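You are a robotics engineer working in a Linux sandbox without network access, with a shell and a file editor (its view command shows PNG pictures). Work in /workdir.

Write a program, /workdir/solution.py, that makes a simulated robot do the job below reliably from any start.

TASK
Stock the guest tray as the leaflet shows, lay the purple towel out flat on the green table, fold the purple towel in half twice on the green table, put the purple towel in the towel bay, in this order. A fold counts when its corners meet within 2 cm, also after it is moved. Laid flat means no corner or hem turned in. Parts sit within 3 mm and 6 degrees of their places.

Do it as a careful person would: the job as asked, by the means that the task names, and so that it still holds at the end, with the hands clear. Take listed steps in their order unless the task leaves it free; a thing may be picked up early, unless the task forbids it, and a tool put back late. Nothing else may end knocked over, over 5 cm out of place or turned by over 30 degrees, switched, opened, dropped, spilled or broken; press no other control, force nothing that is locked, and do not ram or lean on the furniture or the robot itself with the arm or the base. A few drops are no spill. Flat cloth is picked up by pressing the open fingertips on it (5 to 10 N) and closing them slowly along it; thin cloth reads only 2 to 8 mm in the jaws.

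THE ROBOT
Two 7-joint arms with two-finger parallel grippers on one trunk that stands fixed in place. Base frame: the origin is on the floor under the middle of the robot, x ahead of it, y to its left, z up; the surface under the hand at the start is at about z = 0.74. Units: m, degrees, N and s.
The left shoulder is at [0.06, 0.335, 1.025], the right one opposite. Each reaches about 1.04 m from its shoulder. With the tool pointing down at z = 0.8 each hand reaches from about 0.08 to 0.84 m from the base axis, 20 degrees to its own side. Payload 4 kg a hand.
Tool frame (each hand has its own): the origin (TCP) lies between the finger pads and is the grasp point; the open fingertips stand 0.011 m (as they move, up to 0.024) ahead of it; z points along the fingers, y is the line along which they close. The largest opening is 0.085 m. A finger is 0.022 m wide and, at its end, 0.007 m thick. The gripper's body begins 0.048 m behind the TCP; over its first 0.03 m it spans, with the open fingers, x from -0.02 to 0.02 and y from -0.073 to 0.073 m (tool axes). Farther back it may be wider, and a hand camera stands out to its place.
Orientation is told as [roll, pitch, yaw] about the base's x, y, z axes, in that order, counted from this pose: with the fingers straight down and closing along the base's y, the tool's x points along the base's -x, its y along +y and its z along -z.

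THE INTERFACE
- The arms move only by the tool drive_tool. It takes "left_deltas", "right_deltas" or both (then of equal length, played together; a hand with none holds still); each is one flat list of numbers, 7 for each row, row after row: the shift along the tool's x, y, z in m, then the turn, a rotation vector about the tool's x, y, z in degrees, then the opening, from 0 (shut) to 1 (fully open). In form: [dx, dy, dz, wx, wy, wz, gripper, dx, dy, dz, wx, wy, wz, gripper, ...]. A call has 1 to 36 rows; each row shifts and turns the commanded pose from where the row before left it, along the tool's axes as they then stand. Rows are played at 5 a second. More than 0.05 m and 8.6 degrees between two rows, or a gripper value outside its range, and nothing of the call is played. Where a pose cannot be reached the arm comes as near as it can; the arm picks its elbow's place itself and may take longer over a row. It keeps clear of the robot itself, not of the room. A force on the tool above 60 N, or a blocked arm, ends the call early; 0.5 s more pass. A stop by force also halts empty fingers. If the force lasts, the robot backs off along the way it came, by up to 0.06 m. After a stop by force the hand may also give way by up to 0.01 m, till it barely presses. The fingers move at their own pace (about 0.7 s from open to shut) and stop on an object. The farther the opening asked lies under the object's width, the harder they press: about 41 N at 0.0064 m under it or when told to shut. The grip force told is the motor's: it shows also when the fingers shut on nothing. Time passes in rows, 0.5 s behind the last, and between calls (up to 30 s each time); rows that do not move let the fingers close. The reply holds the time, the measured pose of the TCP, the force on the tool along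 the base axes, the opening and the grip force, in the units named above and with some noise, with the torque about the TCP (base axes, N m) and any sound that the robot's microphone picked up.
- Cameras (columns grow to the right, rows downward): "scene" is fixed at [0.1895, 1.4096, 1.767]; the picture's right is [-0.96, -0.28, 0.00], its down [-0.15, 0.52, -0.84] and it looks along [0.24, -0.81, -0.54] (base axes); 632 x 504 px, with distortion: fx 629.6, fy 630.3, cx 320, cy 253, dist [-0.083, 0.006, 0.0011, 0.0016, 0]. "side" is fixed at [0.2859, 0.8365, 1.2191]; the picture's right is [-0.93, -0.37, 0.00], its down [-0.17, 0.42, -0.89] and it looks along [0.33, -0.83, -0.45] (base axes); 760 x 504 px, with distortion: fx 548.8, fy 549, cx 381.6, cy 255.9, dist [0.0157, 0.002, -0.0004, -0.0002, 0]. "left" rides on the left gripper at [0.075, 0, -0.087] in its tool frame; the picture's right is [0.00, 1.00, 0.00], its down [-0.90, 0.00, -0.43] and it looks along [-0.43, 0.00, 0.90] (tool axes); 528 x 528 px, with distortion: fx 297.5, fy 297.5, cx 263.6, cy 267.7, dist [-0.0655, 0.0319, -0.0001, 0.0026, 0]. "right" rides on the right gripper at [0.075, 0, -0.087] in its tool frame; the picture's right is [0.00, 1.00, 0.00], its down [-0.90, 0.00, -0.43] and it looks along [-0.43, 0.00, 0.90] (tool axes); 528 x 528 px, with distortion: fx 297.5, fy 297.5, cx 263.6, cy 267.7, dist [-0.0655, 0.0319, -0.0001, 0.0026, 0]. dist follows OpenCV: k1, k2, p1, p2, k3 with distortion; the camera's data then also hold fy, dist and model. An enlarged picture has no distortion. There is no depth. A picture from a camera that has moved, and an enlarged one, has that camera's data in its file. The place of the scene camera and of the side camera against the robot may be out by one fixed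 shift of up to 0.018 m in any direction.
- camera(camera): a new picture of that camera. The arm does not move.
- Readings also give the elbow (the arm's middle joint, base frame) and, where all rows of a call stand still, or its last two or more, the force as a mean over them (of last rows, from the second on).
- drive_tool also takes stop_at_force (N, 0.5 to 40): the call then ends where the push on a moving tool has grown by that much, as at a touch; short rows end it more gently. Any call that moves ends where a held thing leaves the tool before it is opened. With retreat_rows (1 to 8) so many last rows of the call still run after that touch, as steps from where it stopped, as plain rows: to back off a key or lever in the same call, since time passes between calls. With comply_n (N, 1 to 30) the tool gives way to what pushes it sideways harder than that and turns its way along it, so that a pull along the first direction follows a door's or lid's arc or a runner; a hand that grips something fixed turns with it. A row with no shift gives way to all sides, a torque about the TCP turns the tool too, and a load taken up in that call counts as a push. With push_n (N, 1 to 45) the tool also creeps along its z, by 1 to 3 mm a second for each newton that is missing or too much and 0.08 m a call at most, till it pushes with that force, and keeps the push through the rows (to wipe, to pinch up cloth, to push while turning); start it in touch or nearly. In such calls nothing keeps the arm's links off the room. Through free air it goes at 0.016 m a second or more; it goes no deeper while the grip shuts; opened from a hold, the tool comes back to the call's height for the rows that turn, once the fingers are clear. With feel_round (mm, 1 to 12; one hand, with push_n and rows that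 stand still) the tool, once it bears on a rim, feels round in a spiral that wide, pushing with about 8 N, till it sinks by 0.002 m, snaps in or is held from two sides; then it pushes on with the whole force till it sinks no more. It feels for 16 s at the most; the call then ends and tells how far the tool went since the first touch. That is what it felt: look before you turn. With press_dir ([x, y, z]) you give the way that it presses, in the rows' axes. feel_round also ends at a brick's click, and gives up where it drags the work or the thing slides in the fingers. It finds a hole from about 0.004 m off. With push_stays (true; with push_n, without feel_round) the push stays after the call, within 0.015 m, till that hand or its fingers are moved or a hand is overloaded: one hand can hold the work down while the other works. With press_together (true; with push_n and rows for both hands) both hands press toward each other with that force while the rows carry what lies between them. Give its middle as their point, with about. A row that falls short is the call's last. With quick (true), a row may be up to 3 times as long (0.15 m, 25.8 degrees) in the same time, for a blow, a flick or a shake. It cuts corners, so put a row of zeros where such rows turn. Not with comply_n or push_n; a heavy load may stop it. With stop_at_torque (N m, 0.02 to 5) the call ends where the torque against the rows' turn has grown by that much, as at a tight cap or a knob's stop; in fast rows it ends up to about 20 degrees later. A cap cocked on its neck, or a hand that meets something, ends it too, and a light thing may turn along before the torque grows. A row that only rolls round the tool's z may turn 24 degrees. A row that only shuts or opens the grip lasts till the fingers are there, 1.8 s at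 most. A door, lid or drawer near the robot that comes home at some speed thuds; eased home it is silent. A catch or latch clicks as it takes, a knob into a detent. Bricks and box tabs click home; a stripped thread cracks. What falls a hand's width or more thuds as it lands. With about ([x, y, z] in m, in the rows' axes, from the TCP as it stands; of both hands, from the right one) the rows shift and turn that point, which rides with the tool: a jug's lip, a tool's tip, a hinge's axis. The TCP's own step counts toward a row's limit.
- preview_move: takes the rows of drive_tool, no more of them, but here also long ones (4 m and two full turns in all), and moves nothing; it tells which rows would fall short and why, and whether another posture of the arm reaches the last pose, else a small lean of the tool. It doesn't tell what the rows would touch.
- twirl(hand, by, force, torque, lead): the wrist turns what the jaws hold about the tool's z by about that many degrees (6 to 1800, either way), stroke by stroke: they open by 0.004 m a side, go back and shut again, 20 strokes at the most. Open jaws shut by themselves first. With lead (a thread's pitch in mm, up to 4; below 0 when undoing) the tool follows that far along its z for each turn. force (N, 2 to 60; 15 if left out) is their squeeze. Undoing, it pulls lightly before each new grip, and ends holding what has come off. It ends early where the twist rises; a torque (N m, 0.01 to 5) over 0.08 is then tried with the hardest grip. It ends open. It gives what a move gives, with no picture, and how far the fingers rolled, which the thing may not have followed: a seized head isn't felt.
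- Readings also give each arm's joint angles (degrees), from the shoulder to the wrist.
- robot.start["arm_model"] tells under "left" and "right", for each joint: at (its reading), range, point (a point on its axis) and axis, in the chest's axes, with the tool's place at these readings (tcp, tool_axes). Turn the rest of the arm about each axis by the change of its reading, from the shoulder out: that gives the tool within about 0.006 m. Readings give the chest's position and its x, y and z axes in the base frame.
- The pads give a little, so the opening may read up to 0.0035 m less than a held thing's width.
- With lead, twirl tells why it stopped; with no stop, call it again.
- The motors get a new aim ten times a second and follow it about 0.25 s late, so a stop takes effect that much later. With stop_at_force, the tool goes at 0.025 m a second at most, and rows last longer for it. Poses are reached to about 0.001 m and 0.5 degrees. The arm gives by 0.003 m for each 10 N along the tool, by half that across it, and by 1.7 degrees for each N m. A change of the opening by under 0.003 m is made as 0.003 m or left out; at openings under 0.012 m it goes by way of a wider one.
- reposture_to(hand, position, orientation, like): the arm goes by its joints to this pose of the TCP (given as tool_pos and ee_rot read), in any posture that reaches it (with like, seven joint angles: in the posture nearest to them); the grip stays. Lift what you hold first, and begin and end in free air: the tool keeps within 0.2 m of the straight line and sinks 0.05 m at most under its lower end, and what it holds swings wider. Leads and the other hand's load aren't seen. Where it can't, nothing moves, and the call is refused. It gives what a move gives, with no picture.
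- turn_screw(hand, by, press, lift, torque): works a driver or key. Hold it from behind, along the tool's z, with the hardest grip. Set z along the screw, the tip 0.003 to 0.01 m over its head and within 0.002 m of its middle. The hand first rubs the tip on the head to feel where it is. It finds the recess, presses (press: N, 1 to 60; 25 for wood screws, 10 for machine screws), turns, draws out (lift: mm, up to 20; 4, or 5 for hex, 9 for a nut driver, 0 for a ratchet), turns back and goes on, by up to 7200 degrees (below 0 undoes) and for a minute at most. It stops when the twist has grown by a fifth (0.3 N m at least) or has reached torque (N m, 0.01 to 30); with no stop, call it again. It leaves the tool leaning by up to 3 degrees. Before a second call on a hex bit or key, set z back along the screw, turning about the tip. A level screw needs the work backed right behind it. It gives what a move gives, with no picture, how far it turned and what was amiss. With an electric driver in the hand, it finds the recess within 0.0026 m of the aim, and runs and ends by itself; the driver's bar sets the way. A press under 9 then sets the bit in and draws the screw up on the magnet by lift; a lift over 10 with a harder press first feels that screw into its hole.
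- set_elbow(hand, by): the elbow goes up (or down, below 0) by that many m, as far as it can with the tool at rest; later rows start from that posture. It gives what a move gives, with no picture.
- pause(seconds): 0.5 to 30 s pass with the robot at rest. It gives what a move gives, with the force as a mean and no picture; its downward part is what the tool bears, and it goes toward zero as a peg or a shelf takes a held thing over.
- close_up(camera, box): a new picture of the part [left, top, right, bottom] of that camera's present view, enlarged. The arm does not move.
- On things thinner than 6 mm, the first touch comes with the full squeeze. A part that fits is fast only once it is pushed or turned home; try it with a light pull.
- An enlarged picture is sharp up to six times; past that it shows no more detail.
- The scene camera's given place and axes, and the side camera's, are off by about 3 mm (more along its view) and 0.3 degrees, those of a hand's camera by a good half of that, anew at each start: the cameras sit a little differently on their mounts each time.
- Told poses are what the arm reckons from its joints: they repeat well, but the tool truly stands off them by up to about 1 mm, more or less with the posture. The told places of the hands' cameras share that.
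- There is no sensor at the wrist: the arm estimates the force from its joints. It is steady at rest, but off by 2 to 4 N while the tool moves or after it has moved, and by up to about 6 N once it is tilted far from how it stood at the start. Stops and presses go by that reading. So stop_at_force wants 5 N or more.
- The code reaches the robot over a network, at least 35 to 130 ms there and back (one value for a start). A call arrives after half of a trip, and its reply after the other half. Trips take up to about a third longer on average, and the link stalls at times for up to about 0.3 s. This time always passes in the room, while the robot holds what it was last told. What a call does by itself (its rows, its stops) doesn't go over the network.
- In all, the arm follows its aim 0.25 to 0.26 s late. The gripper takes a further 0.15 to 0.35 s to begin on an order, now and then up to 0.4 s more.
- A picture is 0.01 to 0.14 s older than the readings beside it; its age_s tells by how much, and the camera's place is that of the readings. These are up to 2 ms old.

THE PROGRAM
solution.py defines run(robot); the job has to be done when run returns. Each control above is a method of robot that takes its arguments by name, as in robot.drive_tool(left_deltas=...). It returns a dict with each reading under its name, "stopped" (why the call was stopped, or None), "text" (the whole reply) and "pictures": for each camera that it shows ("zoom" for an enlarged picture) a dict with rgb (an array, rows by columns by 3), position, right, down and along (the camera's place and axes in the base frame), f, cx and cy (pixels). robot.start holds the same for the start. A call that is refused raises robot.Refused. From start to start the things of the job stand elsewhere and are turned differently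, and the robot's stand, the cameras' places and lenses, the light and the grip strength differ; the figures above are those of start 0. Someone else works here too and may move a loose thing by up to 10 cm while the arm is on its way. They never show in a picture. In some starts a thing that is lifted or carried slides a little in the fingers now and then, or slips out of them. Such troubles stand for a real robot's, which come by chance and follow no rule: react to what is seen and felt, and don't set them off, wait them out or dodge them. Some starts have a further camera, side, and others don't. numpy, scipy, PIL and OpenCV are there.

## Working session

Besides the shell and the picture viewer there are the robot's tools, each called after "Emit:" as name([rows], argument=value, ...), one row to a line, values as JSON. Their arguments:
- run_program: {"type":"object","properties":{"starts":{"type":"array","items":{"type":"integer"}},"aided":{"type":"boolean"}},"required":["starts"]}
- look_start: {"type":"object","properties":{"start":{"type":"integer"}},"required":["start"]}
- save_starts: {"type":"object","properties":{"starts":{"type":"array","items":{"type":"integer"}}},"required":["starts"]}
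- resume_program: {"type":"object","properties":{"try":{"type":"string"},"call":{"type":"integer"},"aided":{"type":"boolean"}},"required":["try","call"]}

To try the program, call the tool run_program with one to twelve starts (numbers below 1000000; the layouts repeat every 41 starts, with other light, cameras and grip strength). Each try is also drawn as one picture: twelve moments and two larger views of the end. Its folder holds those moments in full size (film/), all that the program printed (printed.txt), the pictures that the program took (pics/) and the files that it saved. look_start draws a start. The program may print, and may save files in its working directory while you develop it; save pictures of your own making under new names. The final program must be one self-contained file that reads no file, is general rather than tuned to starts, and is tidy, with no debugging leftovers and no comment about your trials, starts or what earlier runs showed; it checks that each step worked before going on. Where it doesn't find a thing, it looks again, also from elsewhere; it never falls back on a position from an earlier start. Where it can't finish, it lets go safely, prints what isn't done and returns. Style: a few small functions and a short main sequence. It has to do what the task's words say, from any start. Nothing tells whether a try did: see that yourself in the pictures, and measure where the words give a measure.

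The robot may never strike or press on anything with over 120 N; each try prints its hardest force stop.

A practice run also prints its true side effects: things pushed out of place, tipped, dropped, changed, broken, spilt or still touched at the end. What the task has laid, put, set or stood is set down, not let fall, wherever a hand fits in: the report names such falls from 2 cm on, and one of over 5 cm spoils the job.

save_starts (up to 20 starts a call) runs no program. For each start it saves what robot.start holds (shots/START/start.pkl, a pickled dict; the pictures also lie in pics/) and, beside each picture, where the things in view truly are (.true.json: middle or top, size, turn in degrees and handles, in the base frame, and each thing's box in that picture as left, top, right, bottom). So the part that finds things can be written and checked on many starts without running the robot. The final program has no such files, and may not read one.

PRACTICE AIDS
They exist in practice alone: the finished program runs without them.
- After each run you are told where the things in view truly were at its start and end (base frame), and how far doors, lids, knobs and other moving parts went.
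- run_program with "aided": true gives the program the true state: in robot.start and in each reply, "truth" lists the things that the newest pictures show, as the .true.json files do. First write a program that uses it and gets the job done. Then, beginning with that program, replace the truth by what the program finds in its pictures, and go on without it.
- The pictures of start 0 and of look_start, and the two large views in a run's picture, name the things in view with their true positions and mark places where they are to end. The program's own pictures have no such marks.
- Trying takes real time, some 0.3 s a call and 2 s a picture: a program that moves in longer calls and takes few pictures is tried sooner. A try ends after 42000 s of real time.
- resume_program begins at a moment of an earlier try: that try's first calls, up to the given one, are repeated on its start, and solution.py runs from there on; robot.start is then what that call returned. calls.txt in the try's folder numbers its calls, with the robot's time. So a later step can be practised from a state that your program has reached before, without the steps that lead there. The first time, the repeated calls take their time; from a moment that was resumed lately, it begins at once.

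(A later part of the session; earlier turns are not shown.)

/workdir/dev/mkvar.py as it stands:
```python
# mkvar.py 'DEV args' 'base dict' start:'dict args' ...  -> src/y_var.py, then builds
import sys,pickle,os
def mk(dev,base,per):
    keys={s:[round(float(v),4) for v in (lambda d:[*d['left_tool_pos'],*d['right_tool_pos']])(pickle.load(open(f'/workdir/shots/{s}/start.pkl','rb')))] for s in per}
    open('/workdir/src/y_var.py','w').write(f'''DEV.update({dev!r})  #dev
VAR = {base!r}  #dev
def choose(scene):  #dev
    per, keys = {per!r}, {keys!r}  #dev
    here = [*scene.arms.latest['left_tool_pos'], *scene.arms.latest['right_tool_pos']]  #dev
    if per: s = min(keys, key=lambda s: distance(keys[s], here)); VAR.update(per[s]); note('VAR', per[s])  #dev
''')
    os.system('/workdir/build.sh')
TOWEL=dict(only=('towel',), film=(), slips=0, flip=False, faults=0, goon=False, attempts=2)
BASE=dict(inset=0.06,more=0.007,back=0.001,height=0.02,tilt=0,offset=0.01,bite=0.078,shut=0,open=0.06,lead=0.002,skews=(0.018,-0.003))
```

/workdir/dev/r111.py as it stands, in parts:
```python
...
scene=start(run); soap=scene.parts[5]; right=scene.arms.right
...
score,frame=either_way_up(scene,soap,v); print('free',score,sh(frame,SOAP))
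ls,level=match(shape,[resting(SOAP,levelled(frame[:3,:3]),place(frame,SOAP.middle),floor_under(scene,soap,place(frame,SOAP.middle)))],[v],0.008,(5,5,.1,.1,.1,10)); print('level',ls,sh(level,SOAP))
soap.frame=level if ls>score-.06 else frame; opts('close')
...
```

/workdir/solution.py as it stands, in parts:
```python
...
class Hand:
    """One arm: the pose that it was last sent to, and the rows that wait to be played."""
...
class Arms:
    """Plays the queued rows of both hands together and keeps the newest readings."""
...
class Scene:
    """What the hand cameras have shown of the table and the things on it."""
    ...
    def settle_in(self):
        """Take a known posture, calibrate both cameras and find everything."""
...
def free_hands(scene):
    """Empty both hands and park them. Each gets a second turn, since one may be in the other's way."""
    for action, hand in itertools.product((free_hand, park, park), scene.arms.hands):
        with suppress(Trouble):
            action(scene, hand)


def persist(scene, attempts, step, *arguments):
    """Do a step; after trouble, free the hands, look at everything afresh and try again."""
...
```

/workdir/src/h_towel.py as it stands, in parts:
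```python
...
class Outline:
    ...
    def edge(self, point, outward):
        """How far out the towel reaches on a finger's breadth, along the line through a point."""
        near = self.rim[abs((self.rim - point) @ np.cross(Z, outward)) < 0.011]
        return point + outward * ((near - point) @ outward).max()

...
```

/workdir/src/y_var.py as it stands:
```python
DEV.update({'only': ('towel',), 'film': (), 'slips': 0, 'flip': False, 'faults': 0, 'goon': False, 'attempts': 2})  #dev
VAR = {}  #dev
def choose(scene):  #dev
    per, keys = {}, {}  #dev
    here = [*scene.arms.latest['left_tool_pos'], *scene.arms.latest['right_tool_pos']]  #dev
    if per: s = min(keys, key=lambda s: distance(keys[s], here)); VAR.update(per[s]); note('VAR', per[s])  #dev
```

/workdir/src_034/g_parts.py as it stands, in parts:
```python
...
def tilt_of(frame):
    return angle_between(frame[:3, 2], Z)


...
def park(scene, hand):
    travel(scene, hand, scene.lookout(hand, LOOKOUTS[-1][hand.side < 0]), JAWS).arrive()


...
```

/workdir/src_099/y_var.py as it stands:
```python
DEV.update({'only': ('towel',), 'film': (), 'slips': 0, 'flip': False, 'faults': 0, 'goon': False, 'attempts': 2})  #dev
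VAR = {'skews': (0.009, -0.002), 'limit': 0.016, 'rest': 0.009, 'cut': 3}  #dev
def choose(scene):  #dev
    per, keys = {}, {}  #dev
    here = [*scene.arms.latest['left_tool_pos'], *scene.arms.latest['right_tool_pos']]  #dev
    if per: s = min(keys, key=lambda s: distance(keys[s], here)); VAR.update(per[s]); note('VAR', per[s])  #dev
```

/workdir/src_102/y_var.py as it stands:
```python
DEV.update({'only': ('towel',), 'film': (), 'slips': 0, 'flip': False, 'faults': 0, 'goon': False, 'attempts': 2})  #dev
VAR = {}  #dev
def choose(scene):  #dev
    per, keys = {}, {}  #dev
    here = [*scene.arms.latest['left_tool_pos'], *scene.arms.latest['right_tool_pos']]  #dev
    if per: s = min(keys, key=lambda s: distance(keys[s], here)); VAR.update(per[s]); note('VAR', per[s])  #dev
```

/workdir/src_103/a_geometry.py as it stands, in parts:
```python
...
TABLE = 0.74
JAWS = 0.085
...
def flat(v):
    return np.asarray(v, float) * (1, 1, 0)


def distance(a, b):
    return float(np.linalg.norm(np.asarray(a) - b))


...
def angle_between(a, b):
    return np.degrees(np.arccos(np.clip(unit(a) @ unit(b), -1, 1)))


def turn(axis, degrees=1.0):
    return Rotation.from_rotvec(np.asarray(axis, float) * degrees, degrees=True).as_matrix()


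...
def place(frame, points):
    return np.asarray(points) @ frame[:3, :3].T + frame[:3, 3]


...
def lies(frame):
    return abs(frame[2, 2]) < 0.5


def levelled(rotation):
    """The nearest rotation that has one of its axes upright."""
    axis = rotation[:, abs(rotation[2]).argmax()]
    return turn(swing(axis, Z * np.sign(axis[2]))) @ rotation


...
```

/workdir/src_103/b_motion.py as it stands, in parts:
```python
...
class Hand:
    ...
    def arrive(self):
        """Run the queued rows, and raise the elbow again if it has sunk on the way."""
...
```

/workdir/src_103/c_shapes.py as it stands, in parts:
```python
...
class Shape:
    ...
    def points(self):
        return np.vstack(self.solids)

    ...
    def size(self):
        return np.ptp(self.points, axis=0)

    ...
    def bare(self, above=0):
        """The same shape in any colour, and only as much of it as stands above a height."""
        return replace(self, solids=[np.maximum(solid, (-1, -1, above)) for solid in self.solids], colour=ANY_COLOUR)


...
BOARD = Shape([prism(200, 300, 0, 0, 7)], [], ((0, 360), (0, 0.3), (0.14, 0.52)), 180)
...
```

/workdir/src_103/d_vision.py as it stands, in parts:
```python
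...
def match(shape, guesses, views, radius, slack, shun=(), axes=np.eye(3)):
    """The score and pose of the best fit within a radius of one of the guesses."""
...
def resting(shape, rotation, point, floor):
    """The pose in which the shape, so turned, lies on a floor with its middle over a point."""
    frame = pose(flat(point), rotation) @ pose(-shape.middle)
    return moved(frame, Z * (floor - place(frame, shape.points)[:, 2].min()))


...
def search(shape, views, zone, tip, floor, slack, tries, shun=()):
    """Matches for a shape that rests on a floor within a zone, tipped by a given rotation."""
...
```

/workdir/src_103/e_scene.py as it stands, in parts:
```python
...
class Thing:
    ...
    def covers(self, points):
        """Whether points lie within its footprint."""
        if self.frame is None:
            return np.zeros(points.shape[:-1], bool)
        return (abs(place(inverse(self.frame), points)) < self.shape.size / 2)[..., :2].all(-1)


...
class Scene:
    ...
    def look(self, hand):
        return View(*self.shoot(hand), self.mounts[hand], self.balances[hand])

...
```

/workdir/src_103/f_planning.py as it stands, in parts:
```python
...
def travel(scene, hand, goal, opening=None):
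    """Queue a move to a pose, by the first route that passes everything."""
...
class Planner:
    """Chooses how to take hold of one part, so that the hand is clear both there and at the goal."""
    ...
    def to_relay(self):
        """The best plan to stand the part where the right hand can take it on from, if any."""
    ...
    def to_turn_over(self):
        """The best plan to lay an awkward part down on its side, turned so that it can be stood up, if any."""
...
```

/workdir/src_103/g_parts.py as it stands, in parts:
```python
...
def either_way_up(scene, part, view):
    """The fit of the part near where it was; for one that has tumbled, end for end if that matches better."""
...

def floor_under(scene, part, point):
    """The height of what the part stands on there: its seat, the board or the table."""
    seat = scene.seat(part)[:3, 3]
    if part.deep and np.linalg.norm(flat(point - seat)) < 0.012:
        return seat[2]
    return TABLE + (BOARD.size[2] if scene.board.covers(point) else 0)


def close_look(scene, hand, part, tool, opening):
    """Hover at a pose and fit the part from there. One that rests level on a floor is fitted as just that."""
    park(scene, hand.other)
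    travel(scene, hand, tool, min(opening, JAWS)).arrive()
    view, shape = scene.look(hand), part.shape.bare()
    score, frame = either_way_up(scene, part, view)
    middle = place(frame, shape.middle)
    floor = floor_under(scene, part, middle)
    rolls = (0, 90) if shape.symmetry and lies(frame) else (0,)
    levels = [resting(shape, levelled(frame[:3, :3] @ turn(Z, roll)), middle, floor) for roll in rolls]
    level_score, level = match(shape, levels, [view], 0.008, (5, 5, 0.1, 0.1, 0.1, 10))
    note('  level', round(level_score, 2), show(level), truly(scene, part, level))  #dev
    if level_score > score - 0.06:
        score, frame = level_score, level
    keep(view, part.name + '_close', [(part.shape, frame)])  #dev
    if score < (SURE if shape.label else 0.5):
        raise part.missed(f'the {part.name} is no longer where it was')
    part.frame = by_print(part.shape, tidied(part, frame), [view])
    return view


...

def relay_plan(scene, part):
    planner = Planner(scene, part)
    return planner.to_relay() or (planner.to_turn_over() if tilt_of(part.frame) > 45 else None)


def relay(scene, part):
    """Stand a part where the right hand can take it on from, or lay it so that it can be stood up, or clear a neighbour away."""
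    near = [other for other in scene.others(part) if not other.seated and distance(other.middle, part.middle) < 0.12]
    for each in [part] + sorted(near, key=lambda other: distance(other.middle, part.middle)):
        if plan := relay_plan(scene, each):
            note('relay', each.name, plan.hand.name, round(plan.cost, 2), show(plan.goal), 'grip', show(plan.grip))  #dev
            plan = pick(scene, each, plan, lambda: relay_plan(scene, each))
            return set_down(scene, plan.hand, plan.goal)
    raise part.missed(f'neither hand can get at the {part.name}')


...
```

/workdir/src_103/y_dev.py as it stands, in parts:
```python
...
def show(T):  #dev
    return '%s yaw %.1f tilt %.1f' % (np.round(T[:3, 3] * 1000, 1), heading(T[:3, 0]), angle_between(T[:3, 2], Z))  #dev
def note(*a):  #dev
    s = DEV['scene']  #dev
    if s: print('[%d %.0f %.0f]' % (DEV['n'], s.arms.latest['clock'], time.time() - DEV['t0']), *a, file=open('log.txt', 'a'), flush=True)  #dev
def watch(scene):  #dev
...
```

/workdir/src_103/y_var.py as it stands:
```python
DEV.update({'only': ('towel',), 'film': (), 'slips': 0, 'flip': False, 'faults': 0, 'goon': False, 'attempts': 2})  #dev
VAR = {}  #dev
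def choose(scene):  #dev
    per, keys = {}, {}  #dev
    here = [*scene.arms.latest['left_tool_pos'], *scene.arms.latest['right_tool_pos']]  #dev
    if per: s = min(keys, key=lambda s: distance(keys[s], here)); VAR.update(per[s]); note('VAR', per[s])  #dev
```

View /workdir/view/a.png

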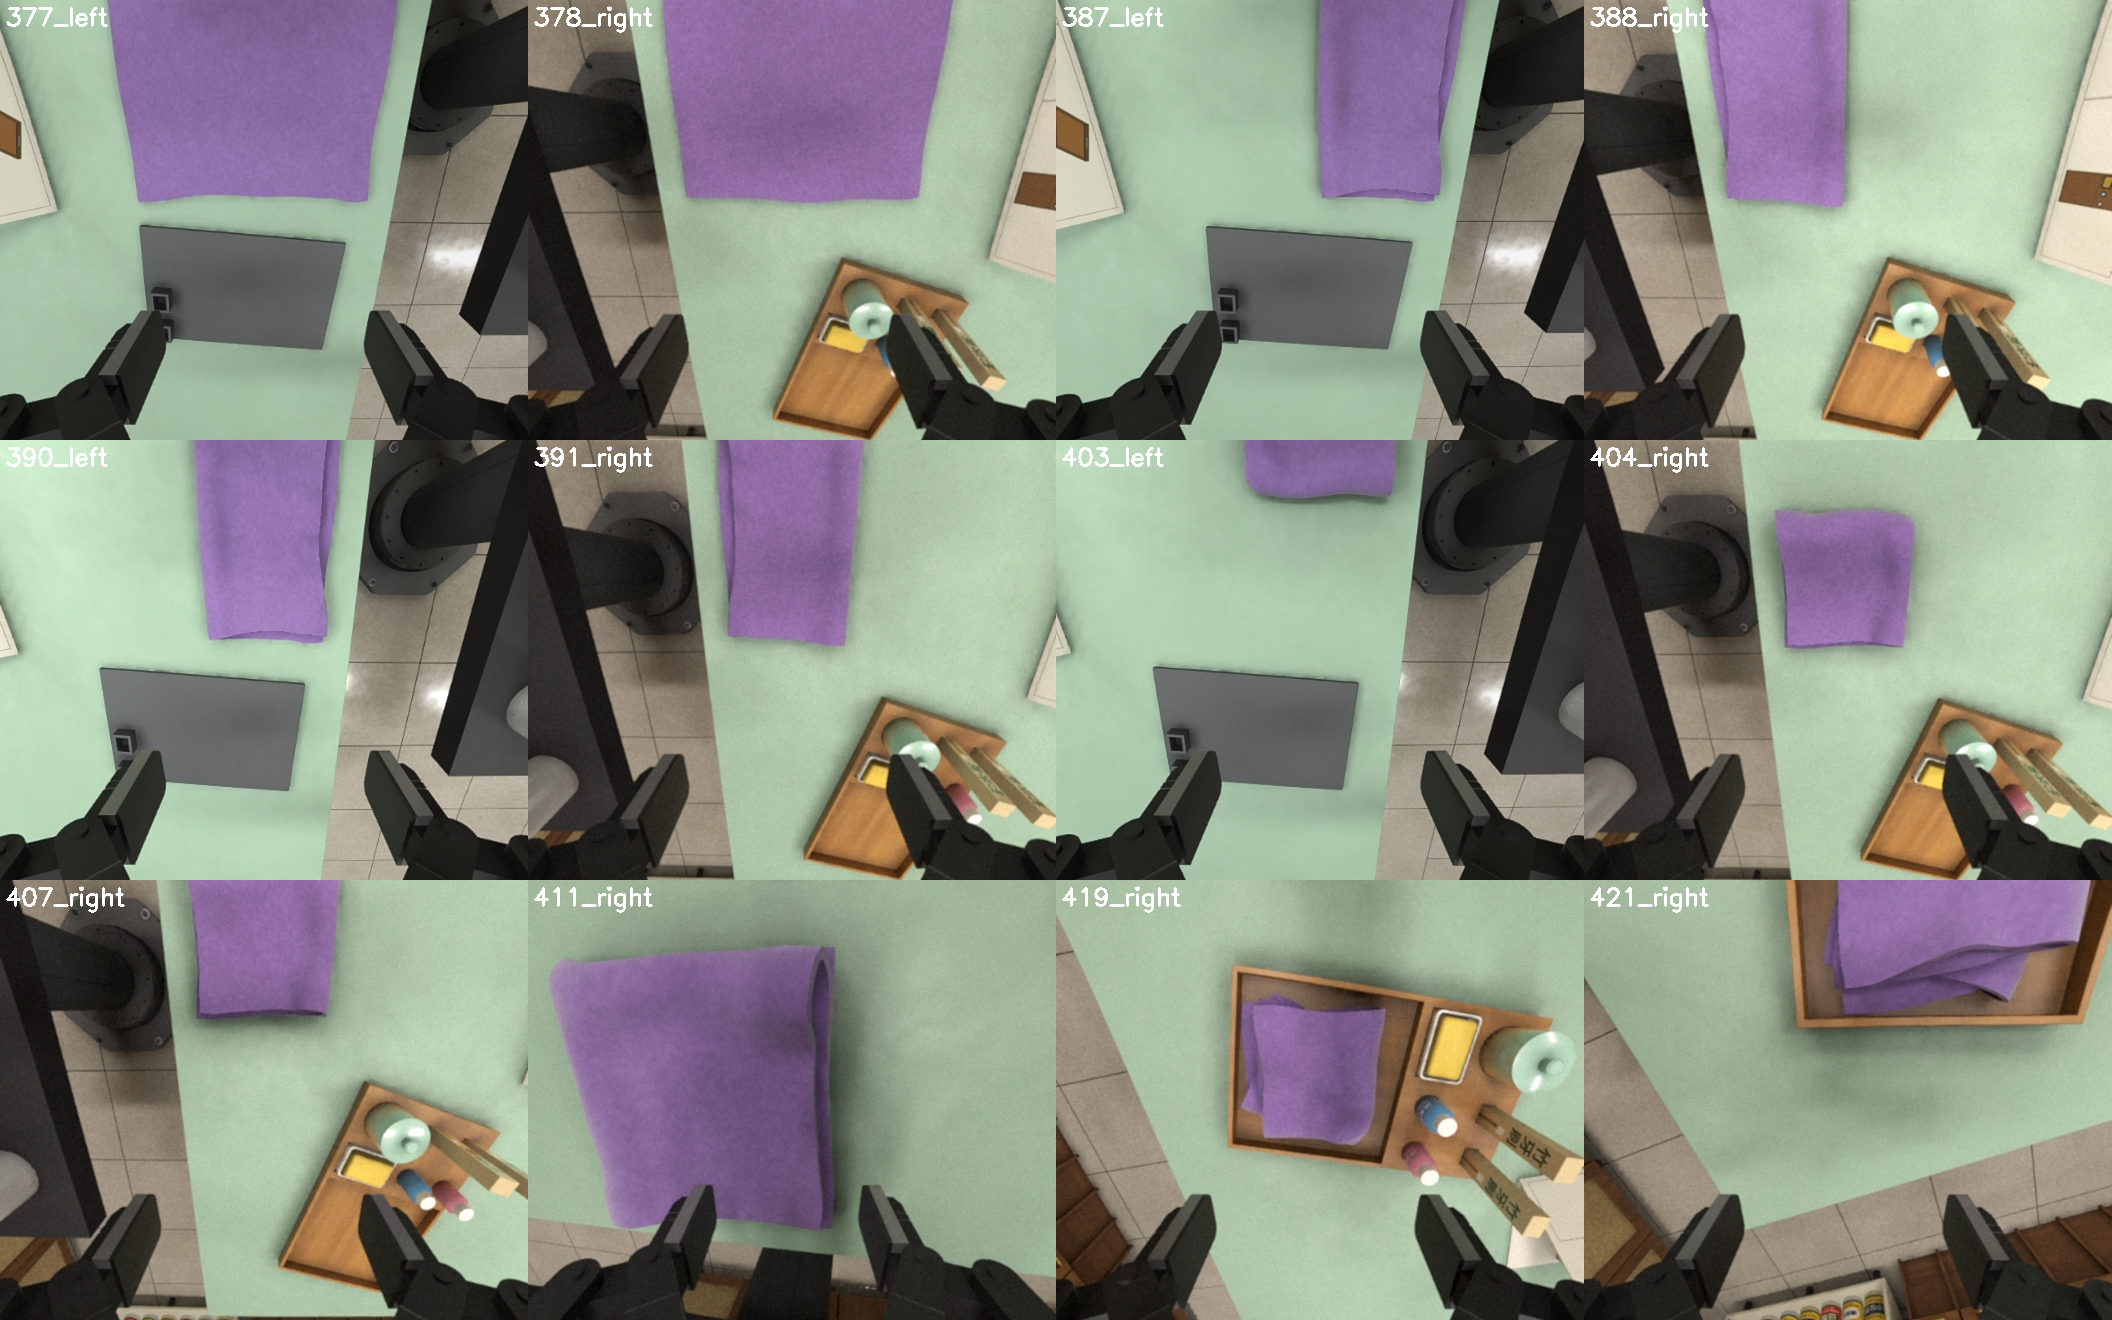

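View /workdir/view/b.png

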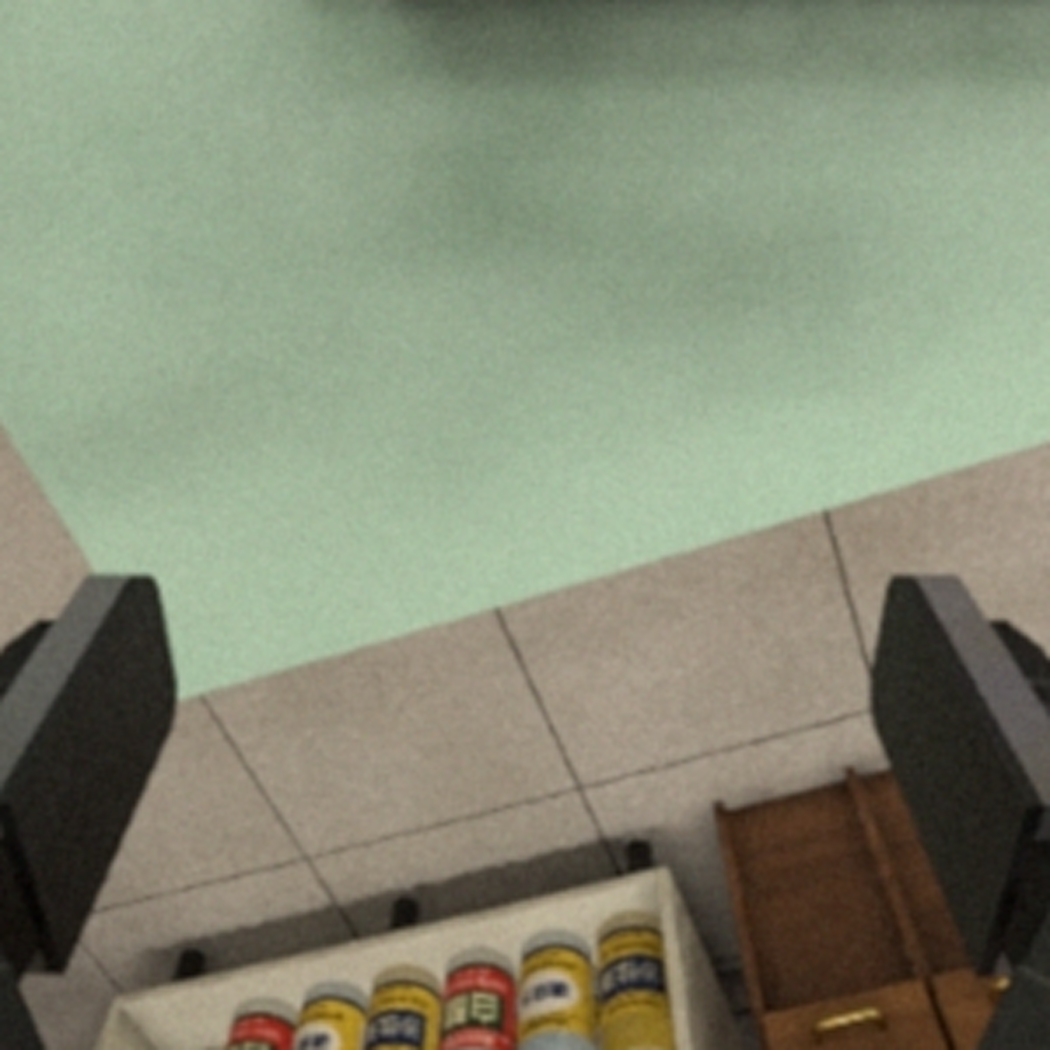

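```bash
cd /workdir; python3 - <<'EOF'
import glob,re,collections
rows=[]
for f in sorted(glob.glob('runs/0[4-9]*/log.txt')):
    L=open(f).read().split('\n')
    for a,b in zip(L,L[1:]):
        m=re.search(r'\] close (.*?) (\[\[.*\]\]) \[(.*?)\] yaw (\S+) tilt (\S+)',a); n=re.search(r'level (\S+) \[(.*?)\].*TRUE err \[(.*?)\] yaw (\S+) tilt (\S+) z (\S+)',b)
        if m and n:
            free=max(eval(m[2]))[1]; err=[float(x) for x in n[3].split()]
            rows.append((m[1],round(free-float(n[1]),2),float(m[5]),float(n[5]),err[2],f[5:-8],free))
print(len(rows))
lev=[r for r in rows if r[3] in (0,90,180,89,91,1) and abs(r[4])<2.5]
c=collections.defaultdict(list)
for r in lev: c[r[0]].append(r[1])
import numpy as np
for k,v in c.items(): v=np.array(v); print(k,len(v),'>=.02:',(v>=.02).sum(),'>=.03:',(v>=.03).sum(),'>=.04',(v>=.04).sum(),'>=.06',(v>=.06).sum())
print('level parts, free better by>=.03'); 
for r in lev:
    if r[1]>=.03: print(r)
print('tilted or wrong floor')
for r in rows:
    if r not in lev and r[1]<0.09: print(r)
EOF
```

```text
1661
cup 173 >=.02: 46 >=.03: 15 >=.04 2 >=.06 1
lid 179 >=.02: 8 >=.03: 4 >=.04 2 >=.06 1
toothbrush box 379 >=.02: 58 >=.03: 27 >=.04 8 >=.06 1
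soap dish 122 >=.02: 38 >=.03: 14 >=.04 9 >=.06 6
soap 138 >=.02: 4 >=.03: 0 >=.04 0 >=.06 0
shampoo 284 >=.02: 9 >=.03: 2 >=.04 2 >=.06 2
body wash 251 >=.02: 4 >=.03: 0 >=.04 0 >=.06 0
level parts, free better by>=.03
('soap dish', 0.03, 0.3, 0.0, -0.1, '041_start12', 0.87)
('toothbrush box', 0.03, 1.9, 0.0, -0.0, '041_start14', 0.9)
('cup', 0.03, 0.5, 0.0, 0.5, '041_start16', 0.75)
('toothbrush box', 0.03, 1.4, 0.0, 0.0, '041_start16', 0.91)
('cup', 0.03, 171.9, 0.0, 0.5, '041_start17', 0.25)
('lid', 0.06, 0.9, 0.0, -0.0, '041_start17', 0.7)
('cup', 0.03, 0.7, 0.0, 0.5, '042_start23', 0.81)
('toothbrush box', 0.03, 0.4, 0.0, -0.0, '042_start25', 0.88)
('soap dish', 0.03, 0.4, 0.0, -0.0, '042_start25', 0.9)
('cup', 0.03, 0.7, 0.0, 0.5, '043_start32', 0.76)
('cup', 0.03, 0.6, 0.0, 0.5, '043_start4', 0.78)
('toothbrush box', 0.03, 1.1, 0.0, 0.0, '053_start30', 0.89)
('toothbrush box', 0.04, 1.1, 0.0, 0.0, '053_start34', 0.9)
('soap dish', 0.09, 0.2, 0.0, -0.0, '056_start335', 0.82)
('cup', 0.03, 1.5, 0.0, 0.5, '056_start343', 0.81)
('lid', 0.03, 2.2, 0.0, -0.0, '056_start352', 0.72)
('toothbrush box', 0.03, 0.4, 0.0, 0.0, '056_start352', 0.87)
('shampoo', 0.11, 4.6, 0.0, -0.2, '056_start362', 0.92)
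('cup', 0.06, 164.6, 0.0, 0.5, '067_start413', 0.27)
('toothbrush box', 0.03, 0.2, 0.0, 0.0, '067_start413', 0.88)
('toothbrush box', 0.04, 1.2, 0.0, 0.0, '067_start413', 0.89)
('toothbrush box', 0.04, 1.1, 0.0, 0.0, '067_start425', 0.9)
('lid', 0.04, 2.4, 0.0, -0.0, '070_start499', 0.68)
('toothbrush box', 0.03, 0.2, 0.0, 0.0, '070_start505', 0.86)
('soap dish', 0.03, 0.5, 0.0, -0.0, '070_start505', 0.89)
('cup', 0.03, 0.4, 0.0, 0.5, '070_start520', 0.77)
('toothbrush box', 0.03, 1.3, 0.0, 0.0, '070_start522', 0.88)
('cup', 0.03, 0.5, 0.0, 0.5, '070_start527', 0.8)
('toothbrush box', 0.04, 178.4, 0.0, -1.2, '071_start21', 0.83)
('toothbrush box', 0.04, 1.2, 0.0, 0.0, '071_start30', 0.9)
('toothbrush box', 0.03, 1.4, 0.0, 0.0, '071_start36', 0.89)
('toothbrush box', 0.04, 90.3, 90.0, -2.0, '071_start5', 0.94)
('toothbrush box', 0.03, 0.3, 0.0, 0.0, '083_start557', 0.89)
('toothbrush box', 0.03, 0.4, 0.0, 0.0, '083_start557', 0.87)
('toothbrush box', 0.03, 1.4, 0.0, 0.0, '083_start573', 0.91)
('toothbrush box', 0.03, 0.5, 0.0, 0.0, '083_start580', 0.9)
('soap dish', 0.04, 0.3, 0.0, -0.1, '083_start580', 0.95)
('soap dish', 0.07, 173.9, 0.0, 0.0, '083_start592', 0.86)
('soap dish', 0.07, 178.3, 0.0, -0.0, '083_start592', 0.79)
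('soap dish', 0.04, 93.3, 90.0, -0.0, '083_start592', 0.79)
('cup', 0.05, 0.8, 0.0, 0.5, '083_start617', 0.77)
('soap dish', 0.22, 177.9, 0.0, -0.0, '084_start658', 0.9)
('soap dish', 0.03, 177.1, 0.0, -0.0, '084_start658', 0.8)
('soap dish', 0.03, 0.8, 0.0, -0.1, '084_start658', 0.91)
('toothbrush box', 0.03, 7.0, 0.0, 0.0, '084_start700', 0.91)
('toothbrush box', 0.04, 7.2, 0.0, 0.0, '084_start700', 0.92)
('soap dish', 0.04, 0.4, 0.0, -0.0, '084_start717', 0.86)
('toothbrush box', 0.06, 2.8, 0.0, -0.0, '084_start720', 0.88)
('toothbrush box', 0.03, 7.1, 0.0, 0.0, '084_start720', 0.92)
('cup', 0.03, 0.6, 0.0, 0.5, '084_start727', 0.77)
('cup', 0.03, 0.7, 0.0, 0.5, '084_start731', 0.77)
('toothbrush box', 0.03, 1.3, 0.0, 0.0, '084_start735', 0.9)
('cup', 0.03, 0.5, 0.0, 0.5, '087_start812', 0.82)
('toothbrush box', 0.03, 5.4, 0.0, 0.0, '087_start815', 0.94)
('toothbrush box', 0.03, 1.2, 0.0, 0.0, '087_start818', 0.9)
('cup', 0.03, 1.1, 0.0, 0.5, '087_start824', 0.76)
('lid', 0.03, 2.7, 0.0, -0.0, '087_start827', 0.68)
('toothbrush box', 0.03, 1.0, 0.0, 0.0, '087_start827', 0.89)
('soap dish', 0.1, 0.1, 0.0, -0.0, '087_start827', 0.82)
('soap dish', 0.08, 0.2, 0.0, -0.0, '087_start827', 0.8)
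('cup', 0.03, 0.5, 0.0, 0.5, '087_start840', 0.78)
('shampoo', 0.11, 4.7, 0.0, -1.6, '087_start840', 0.91)
tilted or wrong floor
('soap dish', 0.07, 8.5, 7.0, -6.0, '041_start9', 0.95)
('soap', 0.01, 8.7, 8.0, -3.0, '042_start18', 0.97)
('shampoo', 0.06, 85.6, 86.0, -7.0, '042_start19', 0.92)
('cup', 0.05, 93.9, 93.0, -3.0, '042_start21', 0.78)
('lid', 0.04, 99.8, 142.0, 7.0, '042_start22', 0.27)
('lid', 0.03, 96.4, 142.0, 7.0, '042_start22', 0.26)
('lid', -0.01, 111.4, 142.0, 7.0, '042_start22', 0.31)
('lid', 0.08, 133.3, 142.0, 7.0, '042_start22', 0.5)
('lid', 0.06, 99.5, 142.0, 7.0, '042_start22', 0.27)
('lid', 0.02, 99.0, 142.0, 7.0, '042_start22', 0.25)
('lid', 0.03, 95.5, 142.0, 7.0, '042_start22', 0.27)
('lid', 0.05, 7.7, 142.0, -8.0, '042_start22', 0.42)
('cup', 0.0, 76.2, 64.0, -26.0, '042_start23', 0.34)
('cup', 0.02, 89.3, 64.0, -26.0, '042_start23', 0.34)
('lid', 0.01, 9.2, 8.0, -3.0, '042_start23', 0.82)
('soap', 0.05, 11.2, 11.0, -6.0, '042_start23', 0.96)
('soap dish', 0.03, 3.6, 4.0, -3.0, '042_start25', 0.92)
('soap dish', 0.08, 3.9, 5.0, -3.0, '042_start25', 0.84)
('lid', -0.07, 103.2, 142.0, 14.0, '042_start29', 0.46)
('lid', 0.05, 86.3, 142.0, 7.0, '042_start29', 0.46)
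('lid', 0.07, 73.3, 142.0, 14.0, '042_start29', 0.46)
('lid', 0.05, 157.5, 144.0, -4.0, '043_start24', 0.18)
('lid', 0.04, 155.4, 144.0, -4.0, '043_start24', 0.17)
('lid', -0.06, 121.4, 144.0, 11.0, '043_start24', 0.26)
('lid', -0.13, 126.8, 144.0, 11.0, '043_start24', 0.17)
('lid', 0.08, 108.2, 144.0, 11.0, '043_start24', 0.42)
('lid', 0.06, 1.3, 0.0, -5.0, '043_start38', 0.79)
('lid', 0.02, 134.4, 142.0, -1.0, '043_start5', 0.29)
('lid', 0.02, 132.1, 14.0, -72.0, '043_start8', 0.32)
('toothbrush box', -0.01, 90.2, 90.0, -26.0, '053_start7', 0.85)
('toothbrush box', 0.0, 88.6, 88.0, -3.0, '053_start8', 0.96)
('soap', 0.07, 11.6, 10.0, -6.0, '056_start362', 0.94)
('cup', 0.05, 6.8, 7.0, -3.7, '067_start413', 0.82)
('soap dish', 0.08, 7.2, 7.0, -5.0, '067_start413', 0.91)
('toothbrush box', 0.07, 84.1, 103.0, -20.0, '067_start425', 0.86)
('toothbrush box', 0.08, 91.1, 90.0, -7.0, '067_start425', 0.93)
('soap dish', 0.06, 6.8, 7.0, -5.0, '067_start430', 0.91)
('soap', 0.07, 10.9, 10.0, -6.0, '067_start430', 0.97)
('soap', 0.02, 10.5, 9.0, -5.0, '067_start441', 0.98)
('soap dish', 0.07, 6.6, 7.0, -5.0, '070_start512', 0.9)
('soap dish', 0.08, 7.0, 7.0, -5.0, '070_start516', 0.87)
('toothbrush box', 0.01, 89.0, 92.0, -3.0, '071_start12', 0.95)
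('soap dish', 0.07, 170.8, 7.0, -5.0, '084_start717', 0.91)
('soap', 0.03, 10.8, 11.0, -6.0, '084_start720', 0.96)
('soap', 0.03, 14.2, 10.0, -6.0, '084_start723', 0.97)
('lid', 0.04, 18.1, 17.0, -6.0, '087_start818', 0.74)
('soap dish', 0.08, 6.9, 7.0, -5.0, '087_start840', 0.89)
('soap dish', 0.06, 6.9, 7.0, -5.0, '087_start844', 0.89)
('lid', 0.06, 14.8, 13.0, -5.0, '087_start853', 0.76)
```

```bash
cd /workdir; python3 - <<'EOF'
p='src/g_parts.py'; s=open(p).read()
old=s[s.index('def floor_under'):s.index('    note(\'  level\'')]
new='''def floors_under(scene, part, points):
    """The heights of what a part with these points may stand on: its seat, the board or the table."""
    seat = scene.seat(part)[:3, 3]
    if part.deep and np.linalg.norm(flat(points.mean(0) - seat)) < 0.012:
        return [seat[2]]
    return TABLE + BOARD.size[2] * np.unique(scene.board.covers(points))


def close_look(scene, hand, part, tool, opening):
    """Hover at a pose and fit the part from there. It is taken to rest level if in doubt, except on the board's edge."""
    park(scene, hand.other)
    travel(scene, hand, tool, min(opening, JAWS)).arrive()
    view, shape = scene.look(hand), part.shape.bare()
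    score, frame = either_way_up(scene, part, view)
    middle, attitude = place(frame, shape.middle), levelled(frame[:3, :3])
    floors = floors_under(scene, part, place(resting(shape, attitude, middle, TABLE), shape.points))
    rolls = (0, 90) if shape.symmetry and lies(frame) else (0,)
    levels = [resting(shape, levelled(frame[:3, :3] @ turn(Z, roll)), middle, floor) for roll in rolls for floor in floors]
    level_score, level = match(shape, levels, [view], 0.008, (5, 5, 0.1, 0.1, 0.1, 10))
'''
s=s.replace(old,new)
s=s.replace('''    if level_score > score - 0.06:
''','''    on_edge = len(floors) > 1 and angle_between(frame[2, :3], attitude[2]) > 4
    if level_score > score - (0 if on_edge else 0.06):
''')
old=s[s.index('def relay_plan'):s.index('def relay(')]
new='''def relay_plan(scene, part):
    """How to set a part down elsewhere. One that is cocked in its seat may have to be gripped as if it sat level there."""
    planner, seat = Planner(scene, part), scene.seat(part)[:3, 3]
    if plan := planner.to_relay():
        return plan
    if tilt_of(part.frame) > 45:
        return planner.to_turn_over()
    if distance(part.frame[:3, 3], seat) < 0.02:
        part.frame = resting(part.shape, levelled(part.frame[:3, :3]), part.middle, seat[2])
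        return planner.to_relay()
    return None


'''
s=s.replace(old,new); open(p,'w').write(s)
EOF
grep -n "floor_under" src/*.py; ./build.sh final; cd dev; sed -i 's/floor_under(scene,soap,place(frame,SOAP.middle))/TABLE/' r111.py; python3 r111.py | grep -v lean; cd ..; tail -32 runs/103_start1330/calls.txt; ls runs/103_start1330/pics/000*; ls runs/103_start1330/film; cat runs/103_start1330/pics/4{11,19}_right.json
```

```text
2099 solution.py
level 0.74 0.919575690901096 [298.2 150.5 752. ] yaw 38.0 tilt 0.0 toward -139
level 0.747 0.9388636943513285 [299.  148.2 759. ] yaw 37.5 tilt 0.0 toward 19
tray [ 500.1 -532.4  740. ] yaw -31.7 tilt 0.0 toward 0
home [ 485.5 -445.8  776. ] yaw -31.7 tilt 0.0 toward 0
0.7775097739441137 [ 490.3 -447.   776.1] yaw -32.0 tilt 0.1 toward 141
0.914174342394099 [ 485.5 -448.5  783.2] yaw -29.9 tilt 4.6 toward 159
check [ 485.5 -448.5  783.2] yaw -29.9 tilt 4.6 toward 159 tray [ 500.1 -532.4  740. ] yaw -31.7 tilt 0.0 toward 0
  relay ('right', np.float64(1.2), '[ 483.9 -447.9  804.2] yaw 60.2 tilt 175.4 toward -21')
tour1 [ 484.4 -448.7  782.9] yaw -31.6 tilt 12.9 toward 148 tray [ 499.1 -532.   740.8] yaw -31.7 tilt 0.1 toward -33
  relay ('right', np.float64(1.93), '[ 484.4 -448.7  798. ] yaw 58.4 tilt 180.0 toward -34')
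free 0.6438377497308205 [ 483.5 -452.1  781.4] yaw -32.9 tilt 16.3 toward -166
level 0.2604319154191832 [ 475.6 -447.8  752. ] yaw -32.1 tilt 0.0 toward 150
close [ 483.5 -452.1  781.4] yaw -32.9 tilt 16.3 toward -166 tray [ 499.1 -532.   740.8] yaw -31.7 tilt 0.1 toward -33
  relay ('right', np.float64(5.36), '[ 480.8 -456.7  807.6] yaw -29.9 tilt 168.0 toward 76')
tour2 [ 484.8 -448.6  782.2] yaw -31.8 tilt 14.0 toward 144 tray [ 499.3 -531.9  741. ] yaw -31.7 tilt 0.2 toward -31
  relay ('right', np.float64(1.93), '[ 484.8 -448.6  798.3] yaw 58.1 tilt 180.0 toward 4')
tour3 [ 483.9 -449.4  781.9] yaw 148.5 tilt 14.3 toward 128 tray [ 498.7 -532.1  740.8] yaw -31.7 tilt 0.2 toward -18
  relay ('right', np.float64(1.93), '[ 483.9 -449.4  798. ] yaw 57.9 tilt 180.0 toward 134')
346 710.4 s drive_tool
347 713.7 s drive_tool
348 713.8 s camera
349 715.0 s drive_tool
350 718.8 s drive_tool
351 722.9 s drive_tool
352 726.9 s drive_tool
353 731.5 s drive_tool
354 733.7 s drive_tool
355 733.8 s camera
356 737.0 s drive_tool
357 737.0 s camera
358 737.2 s camera
359 738.6 s drive_tool
360 738.7 s camera
361 738.8 s camera
362 741.5 s drive_tool
363 744.9 s drive_tool
364 745.0 s camera
365 746.2 s drive_tool
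366 750.1 s drive_tool
367 753.3 s drive_tool
368 761.1 s drive_tool
369 765.1 s drive_tool
370 768.1 s drive_tool
371 774.0 s drive_tool
372 774.1 s camera
373 777.9 s drive_tool
374 778.0 s camera
375 778.9 s drive_tool
376 780.1 s drive_tool
377 782.5 s drive_tool
runs/103_start1330/pics/000_left.json
runs/103_start1330/pics/000_left.png
runs/103_start1330/pics/000_right.json
runs/103_start1330/pics/000_right.png
runs/103_start1330/pics/000_scene.json
runs/103_start1330/pics/000_scene.png
runs/103_start1330/pics/000_side.json
runs/103_start1330/pics/000_side.png
00_0s.png
01_37s.png
02_76s.png
03_110s.png
04_143s.png
05_182s.png
06_254s.png
07_323s.png
08_406s.png
09_509s.png
10_703s.png
11_783s.png
{"position": [0.5273, -0.1014, 0.91], "right": [-0.0335, -0.982, -0.1861], "down": [-0.9061, -0.0487, 0.4201], "along": [-0.4216, 0.1828, -0.8881], "f": 297.5, "cx": 263.6, "cy": 267.7, "fy": 297.5, "dist": [-0.0655, 0.0319, -0.0001, 0.0026, 0], "model": "radial", "age_s": 0.049}{"position": [0.5642, -0.4274, 1.1122], "right": [0.1774, 0.9842, -0.0014], "down": [0.886, -0.1591, 0.4357], "along": [0.4286, -0.0786, -0.9001], "f": 297.5, "cx": 263.6, "cy": 267.7, "fy": 297.5, "dist": [-0.0655, 0.0319, -0.0001, 0.0026, 0], "model": "radial", "age_s": 0.032}
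```

View /workdir/runs/103_start1330/film.png

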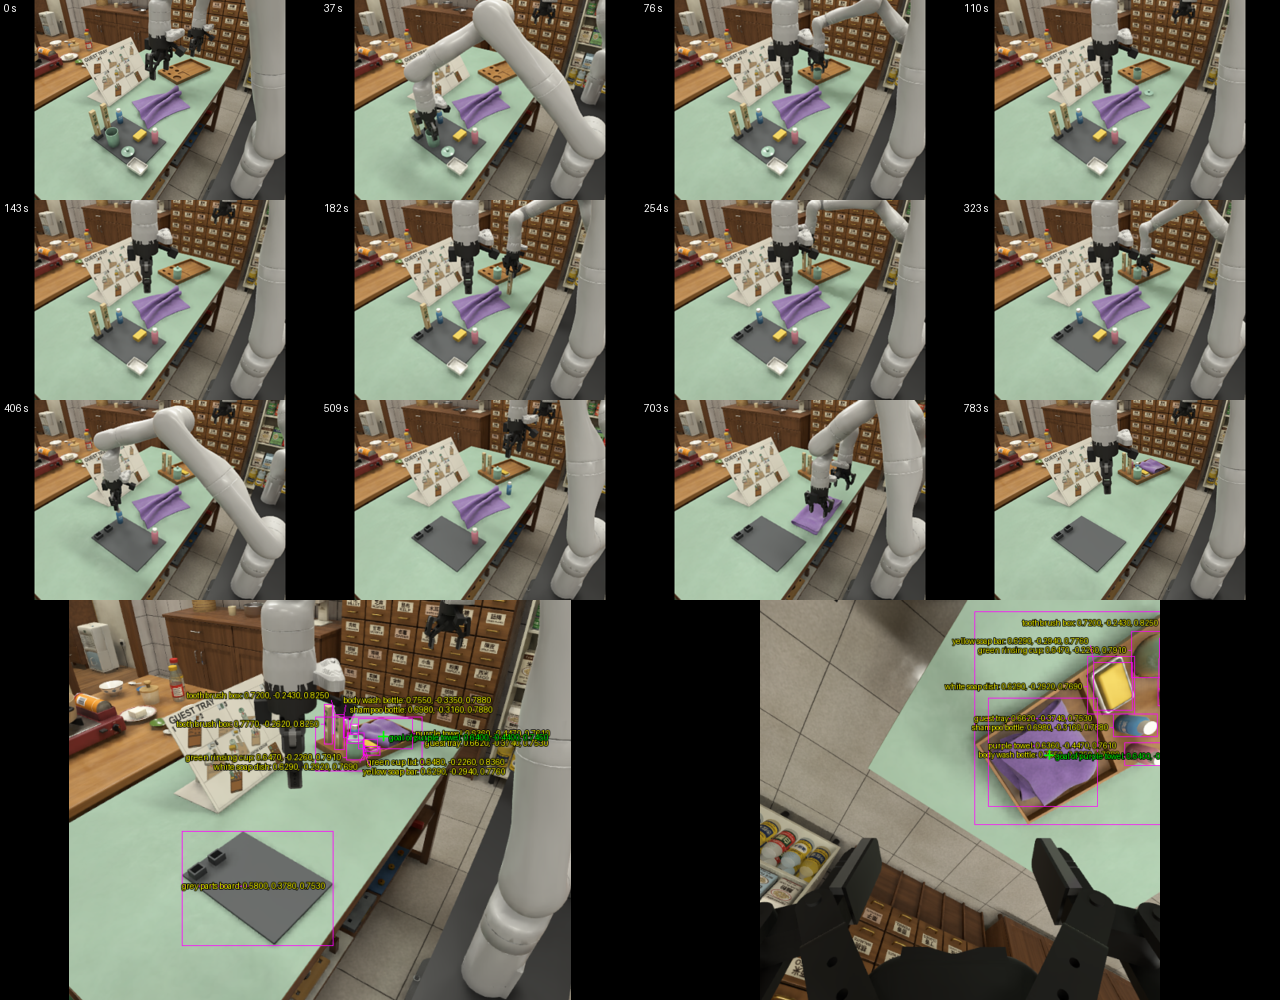

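```bash
cd /workdir/dev; python3 -c "
from mkvar import *
mk(dict(TOWEL, only=None, attempts=12), {}, {})"; cat >> ../solution.py <<'EOF'

def run(robot):
    arms=Arms.__new__(Arms); arms.robot=robot; arms.latest=robot.start if 'left_tool_pos' in robot.start else robot.pause(seconds=0.5)
    arms.left,arms.right=arms.hands=Hand(arms,'left',1),Hand(arms,'right',-1)
    scene=Scene(arms); watch(scene)
    scene.settle_in()
    for p in scene.parts[:5]: p.frame,p.lost,p.seated=scene.seat(p),False,True
    scene.holders=[]
    soap=scene.parts[5]; note('soap',soap.lost,soap.frame is not None and show(soap.frame))
    persist(scene,5,stock,soap)
    free_hands(scene); note('end')
EOF
cd ..; python3 -c "import solution"
```

```text
2272 solution.py
```

Emit:
resume_program(try="103_start1338", call=182, aided=true)

```text
start 1338: the program ran to its end; ended at 480 s after 45 calls; force stops 0; side effects: none; picture: runs/104_start1338/film.png
truly, at the start (base frame, m): guest tray middle [0.502, -0.534, 0.753], turned -32.0 degrees; green rinsing cup middle [0.453, 0.31, 0.784], turned -90.0 degrees; green cup lid middle [0.363, 0.311, 0.761], turned -90.0 degrees; shampoo bottle middle [0.532, 0.194, 0.79], turned -90.0 degrees; body wash bottle middle [0.462, 0.195, 0.79], turned -90.0 degrees; white soap dish middle [0.27, 0.297, 0.756], turned 31.0 degrees; yellow soap bar middle [0.301, 0.146, 0.758], turned -143.0 degrees; toothbrush box middle [0.538, 0.329, 0.827], turned -90.0 degrees; toothbrush box middle [0.538, 0.269, 0.827], turned -90.0 degrees; purple towel middle [0.475, -0.119, 0.754], its own corners [[0.584, 0.02, 0.743], [0.333, 0.032, 0.744], [0.378, -0.256, 0.743], [0.581, -0.279, 0.758]], 63% lying open; green table top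 [0.62, -0.1, 0.74], turned -90.0 degrees; towel bay top [0.465, -0.593, 0.745], turned -32.0 degrees; grey parts board middle [0.418, 0.255, 0.753], turned -90.0 degrees
truly, at the end (base frame, m): guest tray middle [0.501, -0.534, 0.753], turned -32.0 degrees; green rinsing cup middle [0.518, -0.387, 0.791], turned -93.0 degrees; green cup lid middle [0.519, -0.387, 0.836], turned -93.0 degrees; shampoo bottle middle [0.532, 0.194, 0.79], turned -90.0 degrees; body wash bottle middle [0.462, 0.195, 0.79], turned -90.0 degrees; white soap dish middle [0.486, -0.448, 0.769], turned -32.0 degrees; yellow soap bar middle [0.486, -0.447, 0.776], turned 149.0 degrees; toothbrush box middle [0.586, -0.419, 0.825], turned -32.0 degrees; toothbrush box middle [0.636, -0.45, 0.825], turned 149.0 degrees; purple towel middle [0.475, -0.119, 0.754], its own corners [[0.584, 0.02, 0.743], [0.333, 0.032, 0.744], [0.378, -0.256, 0.743], [0.581, -0.279, 0.758]], 63% lying open; green table top [0.62, -0.1, 0.74], turned -90.0 degrees; towel bay top [0.465, -0.593, 0.745], turned -32.0 degrees; grey parts board middle [0.418, 0.255, 0.753], turned -90.0 degrees
```

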